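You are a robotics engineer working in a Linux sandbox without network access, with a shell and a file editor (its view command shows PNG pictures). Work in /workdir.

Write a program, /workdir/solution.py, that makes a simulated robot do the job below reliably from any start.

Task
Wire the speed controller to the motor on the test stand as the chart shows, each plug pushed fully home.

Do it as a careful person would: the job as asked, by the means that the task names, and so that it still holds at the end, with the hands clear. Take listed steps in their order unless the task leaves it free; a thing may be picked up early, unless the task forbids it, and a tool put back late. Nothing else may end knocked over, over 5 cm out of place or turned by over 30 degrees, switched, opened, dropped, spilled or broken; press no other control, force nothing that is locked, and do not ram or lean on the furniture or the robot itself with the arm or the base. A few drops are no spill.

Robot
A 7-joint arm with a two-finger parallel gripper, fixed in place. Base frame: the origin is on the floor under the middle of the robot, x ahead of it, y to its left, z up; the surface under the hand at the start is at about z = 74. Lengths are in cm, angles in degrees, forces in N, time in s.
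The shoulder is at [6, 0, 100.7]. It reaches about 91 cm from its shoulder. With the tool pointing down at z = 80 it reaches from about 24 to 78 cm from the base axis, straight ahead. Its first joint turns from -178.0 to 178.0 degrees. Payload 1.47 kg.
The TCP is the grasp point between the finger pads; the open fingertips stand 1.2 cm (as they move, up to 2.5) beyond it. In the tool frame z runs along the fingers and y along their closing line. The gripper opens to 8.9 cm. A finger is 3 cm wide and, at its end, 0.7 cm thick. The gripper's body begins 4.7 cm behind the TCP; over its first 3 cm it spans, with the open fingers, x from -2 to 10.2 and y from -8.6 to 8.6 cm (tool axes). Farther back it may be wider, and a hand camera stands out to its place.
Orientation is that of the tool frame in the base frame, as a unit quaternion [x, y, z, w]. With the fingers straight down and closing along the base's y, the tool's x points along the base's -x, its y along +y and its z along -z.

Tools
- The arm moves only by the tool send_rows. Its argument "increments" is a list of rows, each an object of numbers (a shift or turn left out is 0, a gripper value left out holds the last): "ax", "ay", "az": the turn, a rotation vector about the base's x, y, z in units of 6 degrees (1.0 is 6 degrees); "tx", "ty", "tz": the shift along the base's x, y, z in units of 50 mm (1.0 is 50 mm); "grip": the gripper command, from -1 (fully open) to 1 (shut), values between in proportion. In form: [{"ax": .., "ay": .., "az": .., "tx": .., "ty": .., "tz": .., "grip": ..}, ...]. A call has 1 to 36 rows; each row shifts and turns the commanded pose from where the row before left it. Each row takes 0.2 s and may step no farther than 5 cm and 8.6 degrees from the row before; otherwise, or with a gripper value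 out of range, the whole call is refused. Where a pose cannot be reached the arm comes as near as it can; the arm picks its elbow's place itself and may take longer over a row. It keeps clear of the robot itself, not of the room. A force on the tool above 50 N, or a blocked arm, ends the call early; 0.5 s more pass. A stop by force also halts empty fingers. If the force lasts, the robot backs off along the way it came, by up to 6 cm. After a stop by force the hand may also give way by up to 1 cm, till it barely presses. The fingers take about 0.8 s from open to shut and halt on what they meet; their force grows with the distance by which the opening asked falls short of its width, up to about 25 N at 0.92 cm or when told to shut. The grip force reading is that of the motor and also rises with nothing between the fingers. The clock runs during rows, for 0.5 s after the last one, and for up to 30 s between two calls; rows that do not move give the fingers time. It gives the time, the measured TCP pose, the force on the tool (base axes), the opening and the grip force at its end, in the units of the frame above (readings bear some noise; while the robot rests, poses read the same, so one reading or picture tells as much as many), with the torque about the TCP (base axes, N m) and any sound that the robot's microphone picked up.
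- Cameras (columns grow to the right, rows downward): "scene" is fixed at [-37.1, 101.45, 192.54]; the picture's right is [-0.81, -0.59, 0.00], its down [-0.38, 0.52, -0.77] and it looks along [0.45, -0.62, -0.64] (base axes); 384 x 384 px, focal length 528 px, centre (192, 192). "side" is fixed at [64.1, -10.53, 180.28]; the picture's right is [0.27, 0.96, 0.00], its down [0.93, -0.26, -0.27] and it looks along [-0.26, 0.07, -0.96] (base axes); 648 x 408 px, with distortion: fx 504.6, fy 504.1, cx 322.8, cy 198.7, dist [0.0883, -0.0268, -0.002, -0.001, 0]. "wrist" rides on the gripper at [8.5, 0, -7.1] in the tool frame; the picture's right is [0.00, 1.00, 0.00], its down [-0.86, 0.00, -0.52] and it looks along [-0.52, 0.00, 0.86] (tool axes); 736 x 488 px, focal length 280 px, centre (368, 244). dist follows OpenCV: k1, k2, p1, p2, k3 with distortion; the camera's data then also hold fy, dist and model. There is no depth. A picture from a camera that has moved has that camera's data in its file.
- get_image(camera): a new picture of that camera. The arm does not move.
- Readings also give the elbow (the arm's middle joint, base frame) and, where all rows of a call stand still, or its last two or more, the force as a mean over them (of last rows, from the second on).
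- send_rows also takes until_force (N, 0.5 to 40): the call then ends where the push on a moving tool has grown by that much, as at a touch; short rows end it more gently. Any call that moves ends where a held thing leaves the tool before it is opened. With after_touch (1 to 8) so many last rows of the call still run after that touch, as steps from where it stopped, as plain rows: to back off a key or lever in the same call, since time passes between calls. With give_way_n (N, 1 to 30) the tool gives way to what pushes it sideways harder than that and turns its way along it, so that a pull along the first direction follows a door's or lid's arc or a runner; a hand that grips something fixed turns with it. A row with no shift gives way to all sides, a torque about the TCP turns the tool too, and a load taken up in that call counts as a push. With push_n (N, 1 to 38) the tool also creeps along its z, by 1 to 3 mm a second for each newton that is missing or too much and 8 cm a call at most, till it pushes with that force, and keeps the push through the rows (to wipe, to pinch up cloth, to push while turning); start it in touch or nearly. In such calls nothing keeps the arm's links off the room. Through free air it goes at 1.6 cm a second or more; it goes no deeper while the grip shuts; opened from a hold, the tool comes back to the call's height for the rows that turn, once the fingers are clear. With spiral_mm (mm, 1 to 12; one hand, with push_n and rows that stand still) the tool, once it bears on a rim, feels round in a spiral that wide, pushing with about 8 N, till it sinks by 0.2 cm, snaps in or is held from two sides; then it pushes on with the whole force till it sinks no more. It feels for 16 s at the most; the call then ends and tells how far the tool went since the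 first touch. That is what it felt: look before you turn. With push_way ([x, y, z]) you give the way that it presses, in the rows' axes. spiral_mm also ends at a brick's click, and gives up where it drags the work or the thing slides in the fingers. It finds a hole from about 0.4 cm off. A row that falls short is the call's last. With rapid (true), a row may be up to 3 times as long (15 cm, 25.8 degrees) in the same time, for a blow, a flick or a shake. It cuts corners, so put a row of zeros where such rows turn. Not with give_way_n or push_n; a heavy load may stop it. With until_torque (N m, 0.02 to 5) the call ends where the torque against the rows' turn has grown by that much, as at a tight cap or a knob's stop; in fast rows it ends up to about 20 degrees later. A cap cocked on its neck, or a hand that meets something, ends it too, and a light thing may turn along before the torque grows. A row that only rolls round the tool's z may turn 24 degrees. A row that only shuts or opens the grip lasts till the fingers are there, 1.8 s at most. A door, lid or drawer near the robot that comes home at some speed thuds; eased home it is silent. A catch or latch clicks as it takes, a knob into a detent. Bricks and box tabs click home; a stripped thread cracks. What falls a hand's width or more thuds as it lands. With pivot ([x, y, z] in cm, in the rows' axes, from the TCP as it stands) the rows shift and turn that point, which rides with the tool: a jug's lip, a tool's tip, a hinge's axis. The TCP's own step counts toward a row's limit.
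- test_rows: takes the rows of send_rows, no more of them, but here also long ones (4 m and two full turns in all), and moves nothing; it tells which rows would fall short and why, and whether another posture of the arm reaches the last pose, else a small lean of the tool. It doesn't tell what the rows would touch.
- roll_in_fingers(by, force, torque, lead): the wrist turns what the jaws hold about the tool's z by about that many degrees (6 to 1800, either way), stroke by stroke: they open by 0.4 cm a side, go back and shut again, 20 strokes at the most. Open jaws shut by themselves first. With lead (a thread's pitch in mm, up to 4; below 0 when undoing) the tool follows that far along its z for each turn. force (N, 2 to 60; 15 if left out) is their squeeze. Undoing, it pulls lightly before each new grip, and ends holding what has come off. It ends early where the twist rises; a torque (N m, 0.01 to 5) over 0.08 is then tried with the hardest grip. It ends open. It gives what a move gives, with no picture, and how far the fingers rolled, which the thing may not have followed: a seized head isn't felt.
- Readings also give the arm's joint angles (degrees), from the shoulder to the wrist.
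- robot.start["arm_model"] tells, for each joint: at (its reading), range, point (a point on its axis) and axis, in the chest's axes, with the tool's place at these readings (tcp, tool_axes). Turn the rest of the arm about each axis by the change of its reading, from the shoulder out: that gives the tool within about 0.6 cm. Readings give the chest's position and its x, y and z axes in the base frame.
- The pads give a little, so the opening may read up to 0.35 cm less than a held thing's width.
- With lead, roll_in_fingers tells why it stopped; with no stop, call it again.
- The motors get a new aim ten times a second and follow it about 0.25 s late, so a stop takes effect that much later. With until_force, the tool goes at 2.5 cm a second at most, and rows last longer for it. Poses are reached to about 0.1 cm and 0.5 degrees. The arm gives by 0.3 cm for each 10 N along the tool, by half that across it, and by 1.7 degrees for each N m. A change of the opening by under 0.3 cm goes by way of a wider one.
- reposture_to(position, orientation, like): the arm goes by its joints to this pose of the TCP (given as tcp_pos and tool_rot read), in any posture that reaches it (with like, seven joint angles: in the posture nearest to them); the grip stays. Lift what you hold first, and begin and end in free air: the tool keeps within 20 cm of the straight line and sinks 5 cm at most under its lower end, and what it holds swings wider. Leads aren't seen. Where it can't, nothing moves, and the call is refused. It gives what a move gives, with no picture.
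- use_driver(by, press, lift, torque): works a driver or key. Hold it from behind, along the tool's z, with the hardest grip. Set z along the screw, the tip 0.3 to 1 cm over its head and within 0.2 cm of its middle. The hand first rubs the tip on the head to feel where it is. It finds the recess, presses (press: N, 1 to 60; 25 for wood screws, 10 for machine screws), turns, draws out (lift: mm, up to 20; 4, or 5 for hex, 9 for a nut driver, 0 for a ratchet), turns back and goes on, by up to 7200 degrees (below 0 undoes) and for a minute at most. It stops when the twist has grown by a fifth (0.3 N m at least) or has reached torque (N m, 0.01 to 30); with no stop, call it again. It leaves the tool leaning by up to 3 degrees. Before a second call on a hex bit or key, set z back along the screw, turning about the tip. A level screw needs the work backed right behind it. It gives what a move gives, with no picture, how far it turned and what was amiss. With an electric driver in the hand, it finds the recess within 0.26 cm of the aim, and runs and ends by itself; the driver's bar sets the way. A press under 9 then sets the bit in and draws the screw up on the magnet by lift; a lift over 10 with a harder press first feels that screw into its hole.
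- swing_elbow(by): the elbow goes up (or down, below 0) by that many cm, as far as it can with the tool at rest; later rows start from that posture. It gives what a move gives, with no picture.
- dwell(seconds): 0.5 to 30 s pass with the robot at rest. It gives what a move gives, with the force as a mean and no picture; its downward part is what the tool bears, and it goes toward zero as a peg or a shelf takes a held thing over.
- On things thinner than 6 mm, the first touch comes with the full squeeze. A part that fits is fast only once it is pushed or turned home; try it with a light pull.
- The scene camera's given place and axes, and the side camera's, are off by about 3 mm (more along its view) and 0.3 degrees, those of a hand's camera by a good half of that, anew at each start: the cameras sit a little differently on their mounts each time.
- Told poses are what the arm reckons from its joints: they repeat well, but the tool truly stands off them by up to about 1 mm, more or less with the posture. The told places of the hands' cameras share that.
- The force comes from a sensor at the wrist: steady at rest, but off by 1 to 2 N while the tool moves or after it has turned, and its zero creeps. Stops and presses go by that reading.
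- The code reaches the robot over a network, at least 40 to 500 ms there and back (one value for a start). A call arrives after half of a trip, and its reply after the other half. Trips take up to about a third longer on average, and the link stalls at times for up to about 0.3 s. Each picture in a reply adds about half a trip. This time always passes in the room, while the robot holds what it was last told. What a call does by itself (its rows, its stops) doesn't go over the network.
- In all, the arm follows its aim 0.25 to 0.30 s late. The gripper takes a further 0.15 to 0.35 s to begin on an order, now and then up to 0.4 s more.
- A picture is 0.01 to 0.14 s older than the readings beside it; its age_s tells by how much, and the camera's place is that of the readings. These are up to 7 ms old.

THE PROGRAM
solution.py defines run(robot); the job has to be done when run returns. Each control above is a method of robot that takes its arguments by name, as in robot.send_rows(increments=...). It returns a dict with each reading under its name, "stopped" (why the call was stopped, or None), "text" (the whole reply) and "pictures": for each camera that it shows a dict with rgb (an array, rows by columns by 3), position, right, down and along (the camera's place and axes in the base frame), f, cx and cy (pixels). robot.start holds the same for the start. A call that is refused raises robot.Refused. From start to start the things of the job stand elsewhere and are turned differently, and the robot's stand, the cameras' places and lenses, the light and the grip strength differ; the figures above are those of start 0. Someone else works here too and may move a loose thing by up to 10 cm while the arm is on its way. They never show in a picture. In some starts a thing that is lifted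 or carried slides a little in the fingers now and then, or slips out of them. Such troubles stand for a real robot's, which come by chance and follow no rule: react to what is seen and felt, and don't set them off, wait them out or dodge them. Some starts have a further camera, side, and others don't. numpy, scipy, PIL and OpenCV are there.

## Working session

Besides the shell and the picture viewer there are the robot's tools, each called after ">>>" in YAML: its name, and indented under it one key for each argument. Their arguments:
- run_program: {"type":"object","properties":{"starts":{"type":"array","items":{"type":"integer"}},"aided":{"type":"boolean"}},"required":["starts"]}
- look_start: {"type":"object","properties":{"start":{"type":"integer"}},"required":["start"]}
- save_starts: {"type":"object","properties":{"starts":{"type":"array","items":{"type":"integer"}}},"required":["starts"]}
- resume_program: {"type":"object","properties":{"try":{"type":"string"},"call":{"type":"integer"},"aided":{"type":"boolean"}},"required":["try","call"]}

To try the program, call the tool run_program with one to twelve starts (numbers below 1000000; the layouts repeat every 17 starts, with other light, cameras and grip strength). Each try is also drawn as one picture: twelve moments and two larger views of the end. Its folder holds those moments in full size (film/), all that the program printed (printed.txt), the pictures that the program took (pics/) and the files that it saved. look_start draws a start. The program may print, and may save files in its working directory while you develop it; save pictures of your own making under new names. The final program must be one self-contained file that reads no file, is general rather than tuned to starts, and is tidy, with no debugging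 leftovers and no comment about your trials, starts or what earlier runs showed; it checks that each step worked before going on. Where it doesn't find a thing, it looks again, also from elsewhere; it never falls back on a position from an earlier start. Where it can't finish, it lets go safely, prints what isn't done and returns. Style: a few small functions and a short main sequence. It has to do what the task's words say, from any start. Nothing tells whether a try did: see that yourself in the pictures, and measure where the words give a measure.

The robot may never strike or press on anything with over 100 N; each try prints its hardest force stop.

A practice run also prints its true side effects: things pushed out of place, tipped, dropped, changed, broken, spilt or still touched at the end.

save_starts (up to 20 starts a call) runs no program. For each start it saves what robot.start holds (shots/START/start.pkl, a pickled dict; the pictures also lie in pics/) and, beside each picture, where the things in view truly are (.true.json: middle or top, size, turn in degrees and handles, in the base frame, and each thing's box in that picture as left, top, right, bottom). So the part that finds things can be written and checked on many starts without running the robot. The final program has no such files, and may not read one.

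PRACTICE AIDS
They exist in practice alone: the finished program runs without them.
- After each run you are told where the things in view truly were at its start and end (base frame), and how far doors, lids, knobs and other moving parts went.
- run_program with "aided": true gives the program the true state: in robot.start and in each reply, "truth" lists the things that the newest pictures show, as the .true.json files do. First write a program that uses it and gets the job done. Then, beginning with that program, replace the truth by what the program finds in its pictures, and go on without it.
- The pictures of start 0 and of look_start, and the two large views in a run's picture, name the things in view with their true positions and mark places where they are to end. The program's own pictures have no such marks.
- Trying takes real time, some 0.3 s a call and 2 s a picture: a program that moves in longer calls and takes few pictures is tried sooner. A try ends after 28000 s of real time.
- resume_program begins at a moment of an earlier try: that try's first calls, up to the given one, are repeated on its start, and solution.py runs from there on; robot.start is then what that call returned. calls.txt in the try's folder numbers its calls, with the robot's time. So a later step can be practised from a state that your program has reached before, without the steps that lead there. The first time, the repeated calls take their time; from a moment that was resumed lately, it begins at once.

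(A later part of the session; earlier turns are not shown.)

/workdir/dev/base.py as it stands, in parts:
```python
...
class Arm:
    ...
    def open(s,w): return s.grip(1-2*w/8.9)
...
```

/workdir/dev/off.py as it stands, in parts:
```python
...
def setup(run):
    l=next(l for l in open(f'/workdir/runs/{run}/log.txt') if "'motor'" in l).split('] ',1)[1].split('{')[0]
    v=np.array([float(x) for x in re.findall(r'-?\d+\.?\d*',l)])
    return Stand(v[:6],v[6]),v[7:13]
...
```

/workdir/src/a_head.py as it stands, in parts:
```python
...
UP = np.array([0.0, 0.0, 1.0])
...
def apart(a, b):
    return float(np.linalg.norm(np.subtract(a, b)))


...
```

```bash
cd /workdir; cat > dev/sb.sh <<'E'
#!/bin/bash
for r in $(ls -dv /workdir/runs/$1*); do echo -n "${r##*start}: "; grep -h "raised\|HEARD\|pushed.*False\|no way$\|Error" $r/log.txt | grep -v "found no way there" | sed -E "s/ t[0-9]*\]( raised)?//; s/the //g; s/stopped in row [0-9]+: //; s/force on tool changed.*/FORCE/; s/force on tool passed.*/F50/; s/plug was found that can be taken/takeable/; s/plug is not in fingers/missed/; s/HEARD|heard:|[]()',[]//g; s/ +/ /g" | cut -c1-60 | tr '\n' ';'; echo; done
E
chmod +x dev/sb.sh; dev/sb.sh 008; cat > dev/zs.py <<'E'
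exec(open('dev/off.py').read())
for r in sys.argv[1:]:
    st,_=setup(r); H={n:[] for n in st.sockets}
    for f in sorted(glob.glob(f'runs/{r}/p*.pkl')):
        P=pickle.load(open(f,'rb'))
        for t in P['truth'] or []:
            for n,s in st.sockets.items():
                if 'plug' in t['name'] and apart(t['centre'],s+.7*UP)<1:
                    z=t['centre'][2]
                    if not H[n] or H[n][-1][1]!=z: H[n].append((int(f[-7:-4]),z,t['tilt']))
    print(r,' | '.join(n[0][0]+n[1][0]+' '+' '.join(f'{k}:{z-77:.1f}/{t}' for k,z,t in h) for n,h in H.items()))
E
python3 dev/zs.py 008_start{1,5,7,12,13}; GAM=.7 CROP=170,20,570,260 python3 dev/mont.py 4 1 $(for r in $(ls -dv runs/008*); do ls $r/p*.pkl | tail -1; done)
```

```text
0: c145 p24 pushed motor A 0.54 0.02 -1.07 False;c166 p28 pushed motor A -1.06 0.18 -0.93 False;c187 p32 pushed motor A -0.39 0. -0.63 False;c208 p36 pushed motor A -0.42 0.02 -0.66 False;c211 p37 blue plug did not snap in;c252 p42 arm fell short;c254 p42 arm fell short;c255 p42 arm fell short;c256 p42 arm fell short;c257 p42 pop thud;c258 p42 thud thud;c276 p46 blue missed;c351 p56 arm fell short;c354 p56 arm fell short;c355 p56 arm fell short;c432 p67 pop;c454 p71 blue missed;c478 p75 blue missed;
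1: c144 p24 FORCE;c176 p28 blue missed;c206 p32 blue missed;c286 p43 no way;c320 p50 orange missed;c356 p55 no way;c372 p58 no way;c393 p62 no way;c414 p66 no way;c414 p66 orange plug did not snap in;c614 p97 arm fell short;c616 p97 arm fell short;c617 p97 arm fell short;c618 p97 arm fell short;c619 p97 pop;c668 p106 pop;c712 p112 pop;
2: c156 p27 blue missed;c188 p32 held thing left tool; commanded pose is now measure;c318 p51 arm fell short;c321 p51 arm fell short;c322 p51 arm fell short;c355 p56 pushed motor C -0.42 -0.14 -0.95 False;c365 p58 orange missed;c401 p63 pushed motor C -0.41 0.16 -0.65 False;c427 p68 pushed motor C 0.11 0.71 -0.4 False;c448 p72 pushed motor C 0.32 -0.06 -0.98 False;c509 p83 pop;c558 p89 pop;c609 p97 arm fell short;c611 p97 arm fell short;c612 p97 arm fell short;c613 p97 arm fell short;c614 p97 pop;
3: c181 p29 arm fell short;c244 p38 orange missed;c304 p48 pushed controller C -0.13 -0.02 -0.81 False;c335 p54 pushed controller C -0.22 0.1 -0.68 False;c356 p58 pushed controller C -0.52 0.15 -0.79 False;c386 p65 orange plug did not snap in;c498 p80 orange missed;c528 p84 orange missed;
4: c122 p22 pushed controller sensor -0.22 0.38 -0.45 False;c250 p47 blue plug did not snap in;c279 p54 no blue takeable;c297 p59 no blue takeable;c464 p82 fingers came down on something;c485 p85 fingers came down on something;
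5: c56 p11 FORCE;c125 p29 no black takeable;c193 p47 no black takeable;c477 p95 pop;c510 p99 pop;c574 p112 fingers came down on something;c635 p128 no black takeable;
7: c113 p20 black missed;c145 p24 black missed;c428 p64 pushed controller sensor 0.05 -0.03 -0.85 False;c464 p71 pushed controller sensor -0.22 -0.01 -0.91 False;c485 p75 pushed controller sensor -0.27 0.03 -0.94 False;c515 p82 black plug did not snap in;c522 p82 thud;
9: c188 p30 arm fell short;c269 p41 arm fell short;c271 p41 arm fell short;c272 p41 arm fell short;c273 p41 arm fell short;
10: c106 p20 pushed controller sensor -0.05 0.03 -0.68 False;
11: c85 p16 pop;c134 p22 black missed;c155 p27 no blue takeable;c173 p32 no blue takeable;c191 p37 no blue takeable;c399 p66 fingers came down on something;c420 p69 fingers came down on something;
12: 
13: c93 p20 pushed motor sensor -0.03 0.78 -2.03 False;c103 p22 black missed;c354 p58 arm fell short;c356 p58 arm fell short;c357 p58 arm fell short;c358 p58 arm fell short;c447 p72 pushed controller C -0.15 0.09 -0.7 False;c470 p76 arm fell short;
008_start1 mC 39:0.7/0 114:0.9/3 | mB 77:0.7/2 97:0.8/4 108:0.9/9 | mA 92:0.7/2 | ms 15:0.8/4 | cs 22:0.8/1 | cC  | cB 72:0.7/1 | cA 98:1.2/13
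008_start5 mC 80:0.8/3 97:0.7/2 101:0.8/4 | mB 71:0.9/4 | mA 55:0.8/4 | ms  | cs  | cC 134:0.8/3 | cB 66:0.7/1 | cA 61:0.7/1
008_start7 mC 42:0.7/0 | mB 57:0.9/3 | mA 31:0.8/4 | ms 17:0.8/2 | cs 65:1.1/36 72:1.0/23 76:1.1/31 89:0.8/2 | cC 47:0.7/1 | cB 52:0.7/0 | cA 37:0.8/3
008_start12 mC 42:0.9/4 | mB 65:0.7/0 | mA 26:0.7/2 | ms 15:0.8/4 | cs 20:0.8/1 | cC 51:0.7/1 | cB 60:0.7/2 | cA 36:0.8/4
008_start13 mC 65:0.9/5 | mB 59:0.8/2 | mA 41:0.7/2 | ms 28:0.8/1 | cs 35:0.8/1 | cC 73:1.0/4 77:0.9/3 | cB 54:0.7/0 | cA 49:0.7/1
```

View /workdir/v/m.png

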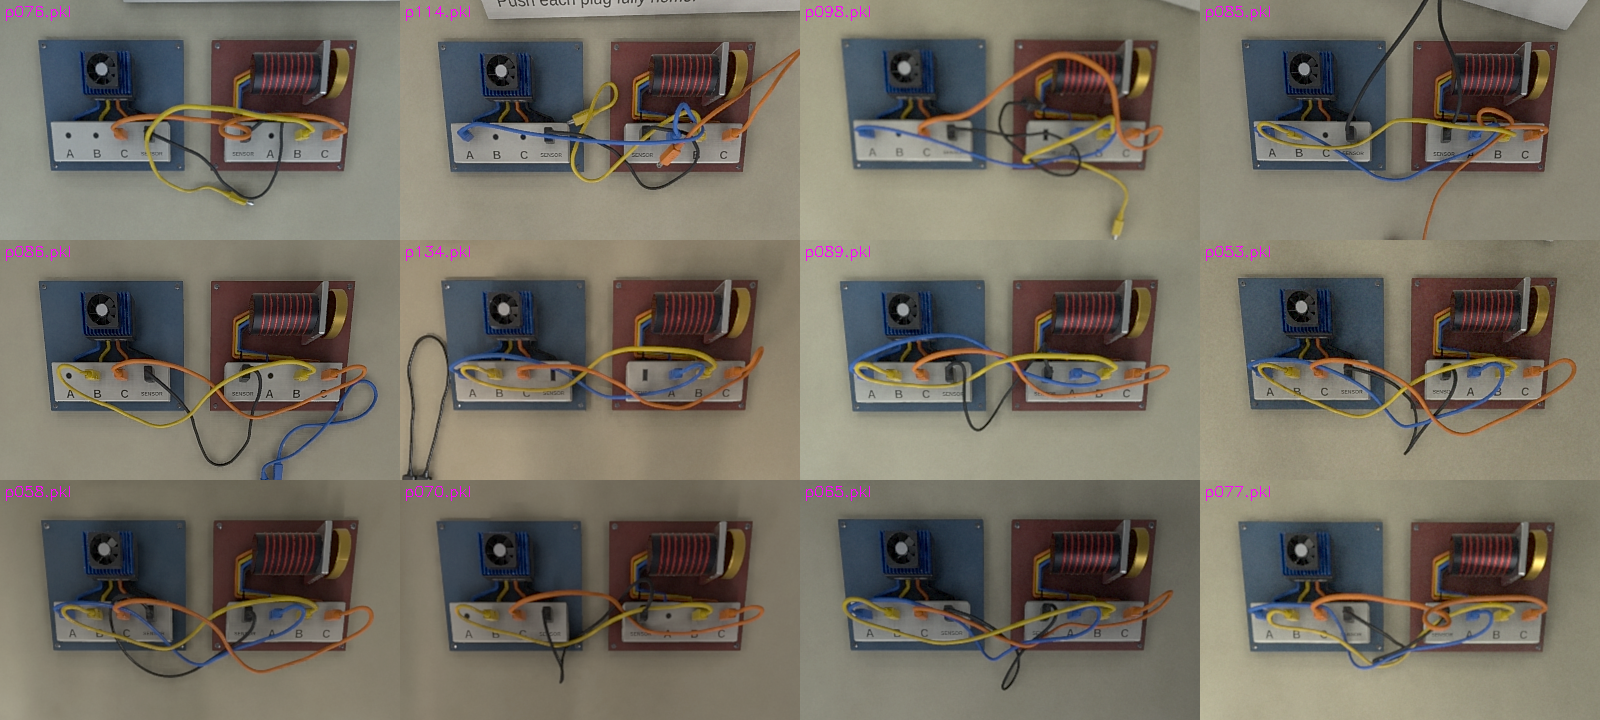

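```bash
cd /workdir && ls && wc -l src/*.py dev/wrap.py && cat src/a_head.py src/c_arm.py
```

```text
dev
pics
runs
shots
solution.py
src
start0
v
  164 src/a_head.py
  332 src/b_view.py
  137 src/c_arm.py
  458 src/d_plan.py
   49 dev/wrap.py
 1140 total
"""Wire the speed controller to the motor as the chart shows.

The plugs lie flat and the sockets face up, so each plug is gripped with the hand leaning
along it, tipped upright and pushed home. A plug that cannot be gripped that way where it
lies is taken to a free spot and gripped anew there. Lengths are in cm, angles in degrees, forces in N.
"""
from contextlib import suppress
from dataclasses import dataclass, replace
from itertools import product

import cv2
import numpy as np
from scipy import ndimage
from scipy.optimize import least_squares
from scipy.spatial.transform import Rotation

UP = np.array([0.0, 0.0, 1.0])
TABLE = 74.0

# Leads
HUES = {"blue": (220, 18), "yellow": (48, 12), "orange": (22, 10)}
BODY, PIN = 2.4, 1.0
BULLET_SECTION, SENSOR_SECTION = (1.1, 1.1), (1.7, 1.0)
SLACK_SPAN = (15.0, 19.5)

# Test stand; the sockets are listed from the motor's end to the controller's
LABELS = {"motor": ("C", "B", "A", "sensor"), "controller": ("sensor", "C", "B", "A")}
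SOCKET_PITCH, BLOCK_HEIGHT = 3.3, 3.0
BLOCKS = ((-3.1, 1.5), (-17.5, 17.5), (0.0, BLOCK_HEIGHT))
ROW = ((-0.9, 0.9), (-16.2, 16.2), (BLOCK_HEIGHT, 7.0))
MACHINES = ((3.4, 11.0), (-17.5, 17.5), (0.0, 6.5))
FIXED_WIRES = ((1.5, 4.0), (-16.0, 16.0), (0.0, 2.5))
SEATED_PLUG = ((-0.9, 0.9), (-0.9, 0.9), (0.0, 3.8))
LANE = -14.0
CHART_BOARD = ((0.0, 20.0), (-21.0, 21.0), (-20.0, 20.0))

# Hand, in tool axes
FINGER_END, FINGER_HALF, FULL_OPENING = 2.5, 1.5, 8.9
CAMERA_AT, CAMERA_ALONG = np.array([8.5, 0.0, -7.0]), np.array([-0.52, 0.0, 0.855])
SHOULDER, WRIST_BEHIND, WRIST_OFFSET = np.array([6.0, 0.0, 100.7]), 24.7, 7.6

# Grips: leans with which a plug can be stood upright, and leans that only serve to move it
PLUGGING_LEANS, MOVING_LEANS = (55, 48), (0, 20, -20, 40, -40)
GRIP_BEHIND, HOVER, SKIM = 0.87, 0.45, 0.15


class Setback(Exception):
    """A step did not work out and may be tried afresh."""


# ---------------------------------------------------------------- geometry

def turned(yaw, pitch=0.0, roll=0.0):
    return Rotation.from_euler("ZYX", [yaw, pitch, roll], degrees=True).as_matrix()


def bearing(vector):
    return float(np.degrees(np.arctan2(vector[1], vector[0])))


def nearest_turn(angle, to=0.0):
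    return to + (angle - to + 180) % 360 - 180


def apart(a, b):
    return float(np.linalg.norm(np.subtract(a, b)))


def lattice(xs, ys, zs):
    return np.array(list(product(xs, ys, zs)), float)


def sheet(origin, axes, xs, ys, step):
    """A grid of points in a frame's xy plane; rows run along x and columns along y."""
    x, y = np.meshgrid(np.arange(xs[0], xs[1] + step / 2, step),
                       np.arange(ys[0], ys[1] + step / 2, step), indexing="ij")
    return origin + x[..., None] * axes[:, 0] + y[..., None] * axes[:, 1]


def ramp(value, low, high):
    return np.clip((value - low) / (high - low), 0, 1)


def largest_patch(mask):
    labels, count = ndimage.label(mask)
    return labels == 1 + np.bincount(labels.ravel())[1:].argmax() if count else mask


@dataclass
class Pose:
    """A tool pose with a level closing line.

    heading points to the camera's side and counts on past 180 as the wrist winds up;
    tilt leans the fingers from straight down toward that side.
    """
    at: np.ndarray
    heading: float
    tilt: float

    @property
    def axes(self):
        return turned(self.heading, -self.tilt, 180)

    @property
    def stretch(self):
        """How far the wrist joint is from the shoulder; the arm spans 14 to 65."""
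        *across, along = (SHOULDER - self.at) @ self.axes
        return np.hypot(np.hypot(*across) - WRIST_OFFSET, along + WRIST_BEHIND)

    def shifted(self, by):
        return replace(self, at=self.at + by)


def pose_with(tool_point, place, heading, tilt):
    """The pose that brings a point riding with the tool to a place."""
    pose = Pose(place, heading, tilt)
    return pose.shifted(-pose.axes @ tool_point)


def viewpoint(target, distance, heading, tilt):
    return pose_with(CAMERA_AT + distance * CAMERA_ALONG, target, heading, tilt)


@dataclass
class Plug:
    """A plug's body: x runs toward the pin and y across its width."""
    colour: str
    at: np.ndarray
    yaw: float
    pitch: float = 0.0
    roll: float = 0.0
    match: float = 0.0

    @property
    def axes(self):
        return turned(self.yaw, self.pitch, self.roll)

    @property
    def section(self):
        return SENSOR_SECTION if self.colour == "black" else BULLET_SECTION

    @property
    def on_edge(self):
        return abs(np.sin(np.radians(self.roll))) > 0.7

    @property
    def width(self):
        return self.section[int(self.on_edge)]

    @property
    def height(self):
        return self.section[1 - self.on_edge]

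    @property
    def tip(self):
        return self.ahead(BODY / 2 + PIN)

    def ahead(self, by):
        return self.at + by * self.axes[:, 0]

    def flat_on(self, z):
        return replace(self, at=np.r_[self.at[:2], z + self.height / 2], pitch=0.0)


# ---------------------------------------------------------------- the arm

def easy_pose(at, heading, tilt=0):
    """A pose near the given one that neither folds, stretches nor winds up the arm."""
    facing, radius = bearing(at), np.clip(np.hypot(*at[:2]), 31 - tilt / 4, 56 - tilt / 4)
    return Pose(turned(facing) @ [radius, 0, at[2]], np.clip(heading, facing - 155, facing + 155), tilt)


def over(pose, z, tilt=0):
    return easy_pose(np.r_[pose.at[:2], z], pose.heading, tilt)


def steps(start, goals, shift, turn):
    """Poses on the way through the goals, each within a shift and a turn of the one before."""
    poses = []
    for goal in goals:
        way, swing, tip = goal.at - start.at, goal.heading - start.heading, goal.tilt - start.tilt
        count = int(max(np.linalg.norm(way) / shift, np.hypot(swing, tip) / turn)) + 1
        poses += [Pose(start.at + part * way, start.heading + part * swing, start.tilt + part * tip)
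                  for part in np.arange(1, count + 1) / count]
        start = goal
    return poses


class Arm:
    def __init__(self, robot):
        self.robot, self.reading = robot, robot.start
        self.mount = np.zeros(6)

    @property
    def axes(self):
        return Rotation.from_quat(self.reading["tool_rot"]).as_matrix()

    @property
    def pose(self):
        at, axes = np.array(self.reading["tcp_pos"], float), self.axes
        heading = nearest_turn(bearing(axes[:, 1]) + 90, bearing(at) - self.reading["joint angles"][-1])
        return Pose(at, heading, np.degrees(np.arctan2(axes[2, 0], -axes[2, 2])))

    @property
    def opening(self):
        return self.reading["width"]

    def place_of(self, tool_point):
        return self.pose.at + self.axes @ tool_point

    def call(self, control, **arguments):
        try:
            self.reading = getattr(self.robot, control)(**arguments)
        except self.robot.Refused as refusal:
            raise Setback(f"the robot refused a move ({refusal})") from refusal
        return self.reading

    def rows(self, goals, shift, turn):
        rows, at, axes = [], self.pose.at, self.axes
        for pose in steps(self.pose, goals, shift, turn):
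            step = np.r_[(pose.at - at) / 5, Rotation.from_matrix(pose.axes @ axes.T).as_rotvec(degrees=True) / 6]
            rows.append(dict(zip(("tx", "ty", "tz", "ax", "ay", "az"), step.tolist())))
            at, axes = pose.at, pose.axes
        return rows

    def can_reach(self, *goals):
        try:
            return "every row is in reach" in self.robot.test_rows(increments=self.rows(goals, 15, 35))["text"]
        except self.robot.Refused:
            return False

    def is_at(self, goal):
        here = self.pose
        return apart(here.at, goal.at) < 1 and np.hypot(here.heading - goal.heading, here.tilt - goal.tilt) < 5

    def move(self, *goals, pace=3.5, **limits):
        poses = steps(self.pose, goals, pace, 7)
        for first in range(0, len(poses), 32):
            part = poses[first:first + 32]
            if self.call("send_rows", increments=self.rows(part, 4.9, 8.4), **limits)["stopped"]:
                raise Setback(self.reading["stopped"])
            if not self.is_at(part[-1]):
                raise Setback("the arm fell short")

    def settle(self, *goals, pace=3.5):
        """Move, then take out what the arm is left off the last goal."""
        self.move(*goals, pace=pace)
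        self.call("dwell", seconds=0.5)
        self.move(goals[-1])

    def edge(self, *goals):
        """Move in small steps close to the table."""
        self.move(*goals, pace=0.15, until_force=15)

    def feel(self, way, force, pace=0.12):
        """Shift the tool until it meets a force; True if it did."""
        count = min(int(np.linalg.norm(way) / pace) + 1, 36)
        row = dict(zip(("tx", "ty", "tz"), (way / count / 5).tolist()))
        return bool(self.call("send_rows", increments=[row] * count, until_force=force)["stopped"])

    def straighten(self, goal):
        """Go to a pose by the joints, with the elbow as nearly upright as it can be."""
        facing = bearing(goal.at)
        self.call("reposture_to", position=goal.at.tolist(),
                  orientation=Rotation.from_matrix(goal.axes).as_quat().tolist(),
                  like=[facing, -20, 0, 120, 0, 70, float(np.clip(facing - goal.heading, -160, 160))])

    def fly(self, goal):
        """Rise, and cross over to a pose high above the table."""
        here = self.pose
        if here.at[2] < goal.at[2] - 4:
            with suppress(Setback):
                self.move(here.shifted(4 * UP), over(here, goal.at[2]), pace=4.5)
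        for _ in range(2):
            with suppress(Setback):
                self.move(goal, pace=4.5)
            if not self.is_at(goal) or abs(self.reading["joint angles"][2]) > 35:
                with suppress(Setback):
                    self.straighten(goal)
            if self.is_at(goal):
                return
            self.straighten(over(self.pose, goal.at[2]))
        raise Setback("the arm found no way across")

    def grip(self, opening):
        if opening < FULL_OPENING or self.opening < FULL_OPENING - 0.2:
            self.call("send_rows", increments=[{"grip": 1 - 2 * opening / FULL_OPENING}, {}])

    def look(self):
        self.call("dwell", seconds=0.5)
        picture = self.robot.get_image(camera="wrist")["pictures"]["wrist"]
        return View(picture, self.pose.at, self.axes, self.opening, self.mount)

    def look_from(self, poses):
        views = []
        for pose in poses:
            self.move(pose)
            views.append(self.look())
        return views
```

```bash
cd /workdir && cat src/d_plan.py
```

```text
# ---------------------------------------------------------------- grips

def hand_points(opening):
    """Points on the hand's outside, in tool axes; all but the fingers have some room to spare."""
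    gap = opening / 2
    half = np.concatenate([
        lattice((-1.45, 0, 1.45), (gap, gap + 0.7), (2.4, 1, -1)),
        lattice((-0.85, 0.85), (gap + 1.3,), (1.8, 0.5, -1)),
        lattice((-1.9, 0, 1.9), (gap, gap + 2.4), (-2.5,)),
        lattice((-2.2, 0, 2.2), (0, 2, 4, gap + 4.8), (-4.7,)),
        lattice((-4.3, 0, 4.3), (0, 1.7, 3.4, 5, 6.8), (-6.7, -9, -11, -13, -16)),
        lattice((-6.3,), (0, 1, 2.1), (-7.4, -9, -11, -12.5)),
        lattice((7, 9, 10.4), (0, 1.5, 3), (-5.5, -7.5, -9.5)),
        lattice((-6, 0, 6), (0, 3, 6), (-20, -26, -32)),
    ])
    return np.r_[half, half * [1, -1, 1]]


def distance_to_box(points, box):
    low, high = np.transpose(box)
    return np.maximum(low - points, points - high).max(axis=1).min()


def grip_on(plug, heading, lean):
    """The grip with the hand leaning back over the lead and the fingertips level with the
    plug's underside. At the full lean it leaves the body's front edge free."""
    along, _, up = turned(plug.yaw, plug.pitch).T
    corner = np.array([-np.sign(lean) * FINGER_HALF, 0, FINGER_END])
    place = plug.at - np.sign(lean) * GRIP_BEHIND * along - plug.height / 2 * up
    return pose_with(corner, place, heading, lean - plug.pitch)


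def headings_along(plug):
    """Headings that about face along a plug, by either way round, the easier ones first."""
    facing = bearing(plug.at)
    swing = nearest_turn(plug.yaw - facing)
    return [facing + swing - np.sign(swing) * less for less in (0, 8, 360, 352) if abs(abs(swing) - less) < 200]


@dataclass
class Hold:
    """Where a held plug's tip is in tool axes, and the tool's tilt that lays the plug level."""
    plug: Plug
    tip: np.ndarray
    lean: float

    @classmethod
    def of(cls, plug, pose):
        return cls(plug, (plug.tip - pose.at) @ pose.axes * [1, 0, 1], pose.tilt + plug.pitch)

    @property
    def free_length(self):
        """How far the tip stands out past the fingers."""
        return (self.tip - [FINGER_HALF, 0, FINGER_END]) @ turned(0, -self.lean)[:, 0]

    @property
    def can_go_home(self):
        return self.lean > min(PLUGGING_LEANS) - 3 and PIN < self.free_length < PIN + 0.8

    def upright_at(self, place, heading):
        return pose_with(self.tip, place, heading, self.lean - 90)

    def carried(self, pose):
        plug = replace(self.plug, at=pose.at + pose.axes @ self.tip, yaw=pose.heading, pitch=self.lean - pose.tilt)
        return replace(plug, at=2 * plug.at - plug.tip)


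# ---------------------------------------------------------------- getting to know the bench

def find_stand(arm):
    arm.grip(FULL_OPENING)
    heading = np.copysign(180, arm.pose.heading)
    for x, y in ((40, -4), (46, 10), (36, -22), (50, -10), (36, 22)):
        with suppress(Setback):
            arm.fly(easy_pose([x, y, TABLE + 34], heading))
            rough = spot_stand(arm.look(), TABLE)
            if rough:
                stand, arm.mount = calibrate(views_round(arm, rough), rough)
                return stand
    raise Setback("the test stand was not found")


def views_round(arm, stand):
    side = np.copysign(1, stand.at[1])
    arm.fly(Pose(stand.place(-6, 0, 32), 0, 10))
    return arm.look_from(viewpoint(stand.place(0, y * side, BLOCK_HEIGHT), 25, stand.yaw + heading * side, tilt)
                         for y, heading, tilt in ((0, 0, 18), (8, 90, 0), (2, 155, 10), (6, 165, -20)))


def read_chart(arm, stand):
    side = np.copysign(1, stand.at[1])
    for x, ys in ((-2, (10, 0)), (0, (16, 6)), (-4, (2, -8)), (2, (4, 14))):
        poses = [Pose(stand.place(x, y * side, z), stand.yaw + 170 * side, -33) for y, z in zip(ys, (31, 40))]
        with suppress(Setback):
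            arm.fly(over(poses[0], poses[0].at[2]))
            return Chart(arm.look_from(poses), stand)
    raise Setback("the chart could not be read")


class Bench:
    """What is known of the bench, and the ways to look for plugs on it."""

    def __init__(self, arm):
        self.arm = arm
        self.stand = find_stand(arm)
        self.chart = read_chart(arm, self.stand)
        note(self.stand.blocks, self.stand.top, arm.mount, self.chart.wiring, self.chart.at, self.chart.axes[:, 0])
        self.seated, self.overview = {}, None
        self.last_seen = self.locate_leads()
        note("leads", self.last_seen)

    def sockets_of(self, colour):
        return list(self.chart.wiring[colour].items())

    def empty_sockets(self, colour):
        return [name for name in self.sockets_of(colour) if name not in self.seated]

    def anchor(self, colour):
        """Where a lead is plugged in already, if it is."""
        return next((self.stand.sockets[name] for name in self.sockets_of(colour) if name in self.seated), None)

    def unfinished(self):
        """The sensor lead, which needs most room at the sockets, then the others from the stand outward."""
        return sorted(filter(self.empty_sockets, self.chart.wiring),
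                      key=lambda colour: (colour != "black", abs(self.last_seen[colour])))

    def clearance(self, pose, opening):
        """How far the hand keeps from the stand, the plugs in it and the chart."""
        points = pose.at + hand_points(opening) @ pose.axes.T
        local = self.stand.local(points)
        return min(distance_to_box(local, BLOCKS), distance_to_box(local, MACHINES), 26 - local[:, 0].max(),
                   distance_to_box((points - self.chart.at) @ self.chart.axes, CHART_BOARD) - 3,
                   *(distance_to_box(points - self.stand.sockets[name], SEATED_PLUG) for name in self.seated))

    def survey(self, x, y):
        self.arm.fly(pose_with(CAMERA_AT, self.stand.place(x, y, 38), self.stand.yaw, 20))
        self.arm.grip(FULL_OPENING)
        self.overview = self.arm.look()
        return self.overview

    def locate_leads(self):
        """How far along the bench each lead lies."""
        overviews, places = [self.survey(-9, y) for y in (-20, 20)], {}
        for colour in self.chart.wiring:
            guesses = [guess for view in overviews for guess in spot_plugs(view, colour, self.stand)]
            best = max(guesses, key=lambda guess: guess.match, default=self.stand)
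            places[colour] = self.stand.local(best.at)[1]
        return places

    def examine(self, guess):
        """Look closely at a likely plug from two places."""
        arm, table = self.arm, self.stand.table
        facing = bearing(guess.at)
        swing = np.clip(nearest_turn(guess.yaw - facing), -140, 140)
        tilt = np.interp(np.hypot(*guess.at[:2]), (25, 35, 55, 75), (28, 12, 12, -15)) * -np.cos(np.radians(swing))
        middle = viewpoint(guess.at, 21, facing + swing, tilt)
        while middle.stretch < 24:
            middle = middle.shifted(turned(facing)[:, 0])
        poses = [middle.shifted(by * middle.axes[:, 1]) for by in (-5, 5)]
        while min(self.clearance(pose, FULL_OPENING) for pose in poses) < 3 and poses[0].at[2] < table + 22:
            poses = [pose.shifted(UP) for pose in poses]
        if apart(arm.pose.at, guess.at) > 20 or abs(arm.pose.heading - middle.heading) > 90:
            arm.fly(over(middle, table + 27))
        views = arm.look_from(poses)
        plug = fit_either_way(views, guess, (1, 1, 1, 20, 20, 0))
        resting = table + plug.height / 2 + BODY / 2 * abs(plug.axes[2, 0])
        if plug.at[2] < resting:
            plug = fit_plug(views, replace(plug, at=np.r_[plug.at[:2], resting]), (1, 1, 0, 20, 0, 0))
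        note("examined", plug, self.stand.local(plug.at))
        return plug, views

    def has_room(self, plug, views):
        """Whether the table is bare where the fingers come down beside a plug."""
        foot, flank = np.r_[plug.at[:2], self.stand.table], plug.width / 2
        points = np.concatenate([sheet(foot, turned(plug.yaw), (-2, 1), ys, 0.25)
                                 for ys in ((flank + 0.5, flank + 1.5), (-flank - 1.5, -flank - 0.5))])
        room = np.max([view.sample(view.bare(self.stand), points) for view in views], axis=0).mean()
        note("room", room)
        return room > 0.95

    def rank(self, plug):
        """Lower for the plug that twists its lead less by going first: the one nearer to the
        stand, or, as the sensor plugs make a quarter turn, the one that comes to the rear by it."""
        y = self.stand.local(plug.at)[1]
        return -y * np.sign(headings_along(plug)[0]) if plug.colour == "black" and OUTER else abs(y)

    def free_spots(self, plug, anchor):
        """Places to lay a plug for a plugging grip, those that are bare and disturb its lead least first."""
        def suits(spot):
            grip, way = grip_on(spot, spot.yaw, PLUGGING_LEANS[0]), None if anchor is None else spot.at - anchor
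            slack = way is None or (SLACK_SPAN[0] < np.hypot(*way[:2]) < SLACK_SPAN[1]
                                    and abs(nearest_turn(spot.yaw - bearing(way))) < 35)
            return (slack and abs(spot.yaw - bearing(spot.at)) < 160 and np.hypot(*spot.at[:2]) > 29
                    and 22 < grip.stretch < 62 and self.clearance(grip, 3) > 0.4)

        def cost(spot):
            foot, axes = spot.at - spot.height / 2 * UP, spot.axes
            return (apart(spot.ahead(-12), plug.ahead(-12)) + 0.6 * apart(spot.at, plug.at)
                    + abs(spot.yaw - plug.yaw) / 10
                    - 40 * view.sample(bare, sheet(foot, axes, (-3, 3), (-3, 3), 0.25)).mean()
                    + 200 * view.sample(others, sheet(foot, axes, (-8, 4), (-5, 5), 0.25)).mean())

        view, stand = self.overview, self.stand
        bare, others = view.bare(stand), sum(view.mask(other) for other in self.chart.wiring if other != plug.colour)
        spots = [replace(plug, at=stand.place(x, y), yaw=stand.yaw + yaw * side).flat_on(stand.table)
                 for x, y, yaw, side in product(range(-16, -3), range(-40, 41, 2), range(90, 211, 15), (-1, 1))]
        return sorted(filter(suits, spots), key=cost)

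    def loose_plugs(self, colour):
        """Look for a lead's loose plugs; yields each with whether it has room round it."""
        side = np.copysign(1, self.last_seen[colour])
        for x, y in ((-9, np.clip(self.last_seen[colour], -22, 22)), (-2, 30 * side), (-12, 0), (-9, -22 * side)):
            guesses = [guess for guess in spot_plugs(self.survey(x, y), colour, self.stand) if guess.match > 0.5]
            note("guesses", [(self.stand.local(g.at)[:2], round(g.yaw), g.match) for g in guesses])
            guesses.sort(key=lambda guess: (guess.match < 0.62, self.rank(guess)))
            found = False
            for guess in guesses:
                plug, views = self.examine(guess)
                if plug.match > 0.6:
                    found, self.last_seen[colour] = True, self.stand.local(plug.at)[1]
                    yield plug, self.has_room(plug, views)
            if found:
                return


# ---------------------------------------------------------------- handling plugs

class Hands:
    """Takes plugs up, carries them and pushes them home."""

    def __init__(self, bench):
        self.bench, self.arm, self.stand = bench, bench.arm, bench.stand

    def can_follow(self, poses, opening, spare_turn=5):
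        last = poses[-1]
        beyond = replace(last, heading=last.heading + np.copysign(spare_turn, last.heading))
        return self.bench.clearance(last, opening) > 0 and 15 < last.stretch < 64 and self.arm.can_reach(*poses, beyond)

    def in_lane(self, y, z, heading):
        """A pose over the free strip of table in front of the stand."""
        return easy_pose(self.stand.place(LANE, y, z), heading, 20)

    def carry(self, *poses):
        self.arm.move(*poses, until_force=8)

    def gripped(self, plug):
        """The plug, lying flat or on edge as the opening of the shut fingers tells."""
        if not min(plug.section) - 0.25 < self.arm.opening < np.hypot(*plug.section) + 0.1:
            raise Setback(f"the {plug.colour} plug is not in the fingers")
        return replace(plug, roll=90 * (self.arm.opening < plug.section[0] - 0.3))

    def measure(self, hold):
        """See how far the plug stands out of the fingers."""
        plug = self.gripped(hold.carried(self.arm.pose))
        slide = slide_of(plug, self.arm.look())
        note("in hand", hold.free_length, slide, self.arm.opening)
        return Hold.of(replace(plug, at=plug.ahead(slide or 0)), self.arm.pose)

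    def reach_for(self, plug, lean):
        """Bring the open fingers down astride a plug; False if the hand has no room or reach for that."""
        arm, opening = self.arm, plug.width + 1.5
        for heading in headings_along(plug):
            grip = grip_on(plug, heading, lean)
            above = replace(grip, tilt=min(grip.tilt, 35)).shifted(8 * UP)
            if self.bench.clearance(grip, opening) < 0.1 or grip.stretch > 64:
                continue
            if abs(heading - arm.pose.heading) > 120:
                arm.fly(over(grip, self.stand.table + 27))
            if self.can_follow([above, grip.shifted(4 * UP), grip], opening):
                note("reach", heading, lean)
                arm.move(above)
                arm.grip(opening)
                arm.settle(grip.shifted(4.5 * UP), grip.shifted((HOVER + 1.6) * UP), pace=2)
                if arm.feel(-1.6 * UP, 3) and arm.pose.at[2] > grip.at[2] + HOVER + 0.25:
                    raise Setback("the fingers came down on something")
                return True
        return False

    def stroke_flat(self, plug):
        """Shut the fingers on a plug, sliding them down it so that it comes to lie flat on the table."""
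        arm = self.arm
        arm.grip(0)
        plug = self.gripped(plug).flat_on(self.stand.table)
        height = arm.pose.at[2] - grip_on(plug, plug.yaw, arm.pose.tilt).at[2]
        note("shut", arm.opening, height)
        if height > 2 * SKIM:
            arm.grip(plug.width - 0.2)
            arm.feel(-(height + 0.05) * UP, 10, 0.07)
            arm.grip(0)
        return self.measure(Hold.of(plug, arm.pose))

    def seize(self, plug):
        """From astride a plug, grip it squarely and just behind its front edge."""
        arm, hold = self.arm, self.stroke_flat(plug)
        for _ in range(3):
            square = arm.opening < hold.plug.width + 0.15
            if square and PIN + 0.05 < hold.free_length < PIN + 0.55:
                break
            plug = hold.carried(arm.pose).flat_on(self.stand.table)
            arm.grip(arm.opening + 0.4)
            arm.edge(grip_on(plug, plug.yaw, arm.pose.tilt).shifted((SKIM if square else HOVER) * UP))
            hold = self.stroke_flat(plug)
        return hold

    def pick_up(self, colour, even_if_crowded):
        for plug, has_room in self.bench.loose_plugs(colour):
            flat = plug.flat_on(self.stand.table)
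            lies_well = has_room and abs(plug.pitch) < 25 and apart(plug.at, flat.at) < 0.7
            if lies_well and any(self.reach_for(flat, lean) for lean in PLUGGING_LEANS):
                return self.seize(flat)
            if (has_room or even_if_crowded) and any(self.reach_for(plug, lean) for lean in MOVING_LEANS):
                if has_room:
                    self.arm.feel((SKIM - HOVER) * UP, 3)
                self.arm.grip(0)
                return Hold.of(self.gripped(plug), self.arm.pose)
        return None

    def regrip(self, hold):
        """Lay the plug on a free spot and lean the hand back over its lead.
        The fingers open just a little, so that the lead cannot swing the plug round."""
        arm, plug = self.arm, hold.carried(self.arm.pose)
        for spot in self.bench.free_spots(plug.flat_on(self.stand.table), self.bench.anchor(plug.colour))[:30]:
            down = pose_with(hold.tip, spot.tip, spot.yaw, hold.lean)
            way = [arm.pose.shifted(max(down.at[2] + 7 - arm.pose.at[2], 0) * UP),
                   down.shifted(7 * UP), down.shifted(1.2 * UP)]
            leaning = [grip_on(spot, spot.yaw, lean).shifted(SKIM * UP)
                       for lean in np.linspace(hold.lean, PLUGGING_LEANS[0], 9)[1:]]
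            if self.can_follow(way + leaning, plug.width + 1):
                note("regrip", self.stand.local(spot.at), spot.yaw)
                self.carry(*way)
                arm.feel(-2 * UP, 3)
                arm.grip(arm.opening + 0.35)
                arm.edge(arm.pose.shifted(SKIM * UP), *leaning)
                peek("wrist")
                return self.seize(spot)
        raise Setback(f"there is no place to lay the {plug.colour} plug down")

    def ferry(self, name, height):
        """Lift the held plug, and take it along the lane toward a socket."""
        start, y_to = self.arm.pose, self.stand.local(self.stand.sockets[name])[1]
        heading = self.stand.yaw + np.copysign(100 if "sensor" in name else 165, start.heading)
        lifted = over(replace(start, heading=heading), self.stand.table + height, 20)
        ys = np.linspace(self.stand.local(lifted.at)[1], y_to, 5)[1:-1]
        self.carry(start.shifted(3 * UP), lifted, *(self.in_lane(y, 12, heading) for y in ys))

    def way_to(self, hold, name):
        """The poses that stand the held plug over a socket, or None."""
        socket, side = self.stand.sockets[name], np.copysign(1, self.arm.pose.heading)
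        turns = (180, 165, 150, 195, 135, 120, 105)
        if hold.plug.colour == "black":
            turns = (180, 175) if hold.plug.on_edge else (90,)
        for sign, turn in product((side, -side), turns):
            heading = self.stand.yaw + sign * turn
            above, home = (hold.upright_at(socket + z * UP, heading) for z in (1.2, 0.3 - PIN))
            way = [self.in_lane(self.stand.local(self.arm.pose.at)[1], 13, heading),
                   replace(above, tilt=-20).shifted(3 * UP - 3 * self.stand.axes[:, 0]), above]
            if self.can_follow(way + [home], hold.plug.width, spare_turn=3):
                note("heading", heading, home.stretch)
                return way
        note("no way")
        return None

    def push_home(self, hold, name):
        """From over a socket, push the plug in and leave it; False if it did not snap home."""
        arm, above = self.arm, self.arm.pose
        arm.feel(-2.4 * UP, 3, 0.1)
        sounds = arm.reading["text"]
        note("rim", arm.place_of(hold.tip) - self.stand.sockets[name])
        sounds += arm.call("send_rows", increments=[{}] * 10, push_n=15, spiral_mm=5, push_way=[0, 0, -1])["text"]
        note("pushed", name, arm.place_of(hold.tip) - self.stand.sockets[name], "snap" in sounds)
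        if "snap" in sounds:
            self.bench.seated[name] = hold, arm.pose
            arm.grip(arm.opening + 0.8)
        else:
            peek("wrist")
            arm.move(above, pace=0.5)
        arm.move(*self.way_off(arm.pose), pace=1.5)
        return name in self.bench.seated

    def way_off(self, home):
        free = replace(home, tilt=home.tilt + 10).shifted(-4 * home.axes[:, 2])
        return [free, replace(free, tilt=5).shifted(6 * UP - 6 * self.stand.axes[:, 0])]

    def plug_in(self, hold, name, lift):
        for attempt in range(4):
            if attempt or not hold.can_go_home:
                hold = self.regrip(hold)
            self.ferry(name, lift)
            hold = self.measure(hold)
            way = hold.can_go_home and self.way_to(hold, name)
            if way:
                self.arm.settle(*way, pace=1.5)
                if self.push_home(hold, name):
                    return
        raise Setback(f"the {hold.plug.colour} plug did not snap in")

    def unplug(self, name):
        """Pull a plug out again and lift its whole lead clear of the bench."""
        arm, (hold, home) = self.arm, self.bench.seated[name]
        free, clear = self.way_off(home)
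        arm.fly(over(clear, self.stand.table + 27))
        arm.grip(hold.plug.width + 1.2)
        arm.settle(clear, free, home.shifted(0.1 * UP), pace=1.5)
        arm.grip(0)
        self.gripped(hold.plug)
        del self.bench.seated[name]
        arm.move(home.shifted(2.5 * UP), pace=0.2)
        y = self.stand.local(home.at)[1] + np.copysign(18, self.bench.last_seen[hold.plug.colour])
        self.carry(clear, over(clear, self.stand.table + 33), self.in_lane(y, 33, home.heading))
        return hold

    def let_go(self):
        """Lay what the fingers hold on the table in front of the stand, and lift the hand."""
        arm = self.arm
        _, y, z = self.stand.local(arm.pose.at)
        if arm.opening > 0.2 and arm.reading["gripper_force"] > 5 and z > 4:
            with suppress(Setback):
                self.carry(*(self.in_lane(y, height, arm.pose.heading) for height in (max(z, 10), 6)))
                arm.feel(-3.5 * UP, 2)
        arm.grip(min(arm.opening + 1, FULL_OPENING))
        with suppress(Setback):
            arm.move(arm.pose.shifted(6 * UP), pace=2)

    def connect(self, colour, even_if_crowded):
        """Plug in one more end of a lead.

        A motor lead starts at the near unit, which leaves its other plug lying free beside the
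        stand. The sensor lead starts at the far one, as the hand leans over the near one's socket.
        """
        bench, empty = self.bench, self.bench.empty_sockets(colour)
        note("=====", colour, len(empty))
        taken = [name for name in bench.sockets_of(colour) if name not in empty]
        hold = self.pick_up(colour, even_if_crowded or bool(taken))
        if hold:
            empty.sort(key=lambda name: apart(self.stand.sockets[name], self.arm.pose.at), reverse=colour == "black")
            self.plug_in(hold, empty[0], lift=11 if taken else 17)
        elif taken:
            self.plug_in(self.unplug(taken[0]), taken[0], lift=26)
        else:
            raise Setback(f"no {colour} plug was found that can be taken")


def run(robot):
    global OUTER
    OUTER = pick([0, 1])
    bench = Bench(Arm(robot))
    hands = Hands(bench)
    for lap in range(2):
        for colour in bench.unfinished():
            for _ in range(3 - lap):
                try:
                    if bench.empty_sockets(colour):
                        hands.connect(colour, even_if_crowded=lap > 0)
                except Setback as setback:
                    note("SETBACK", setback)
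                    hands.let_go()
    bench.survey(-4, 0)
    print(len(bench.seated), "seated")
```

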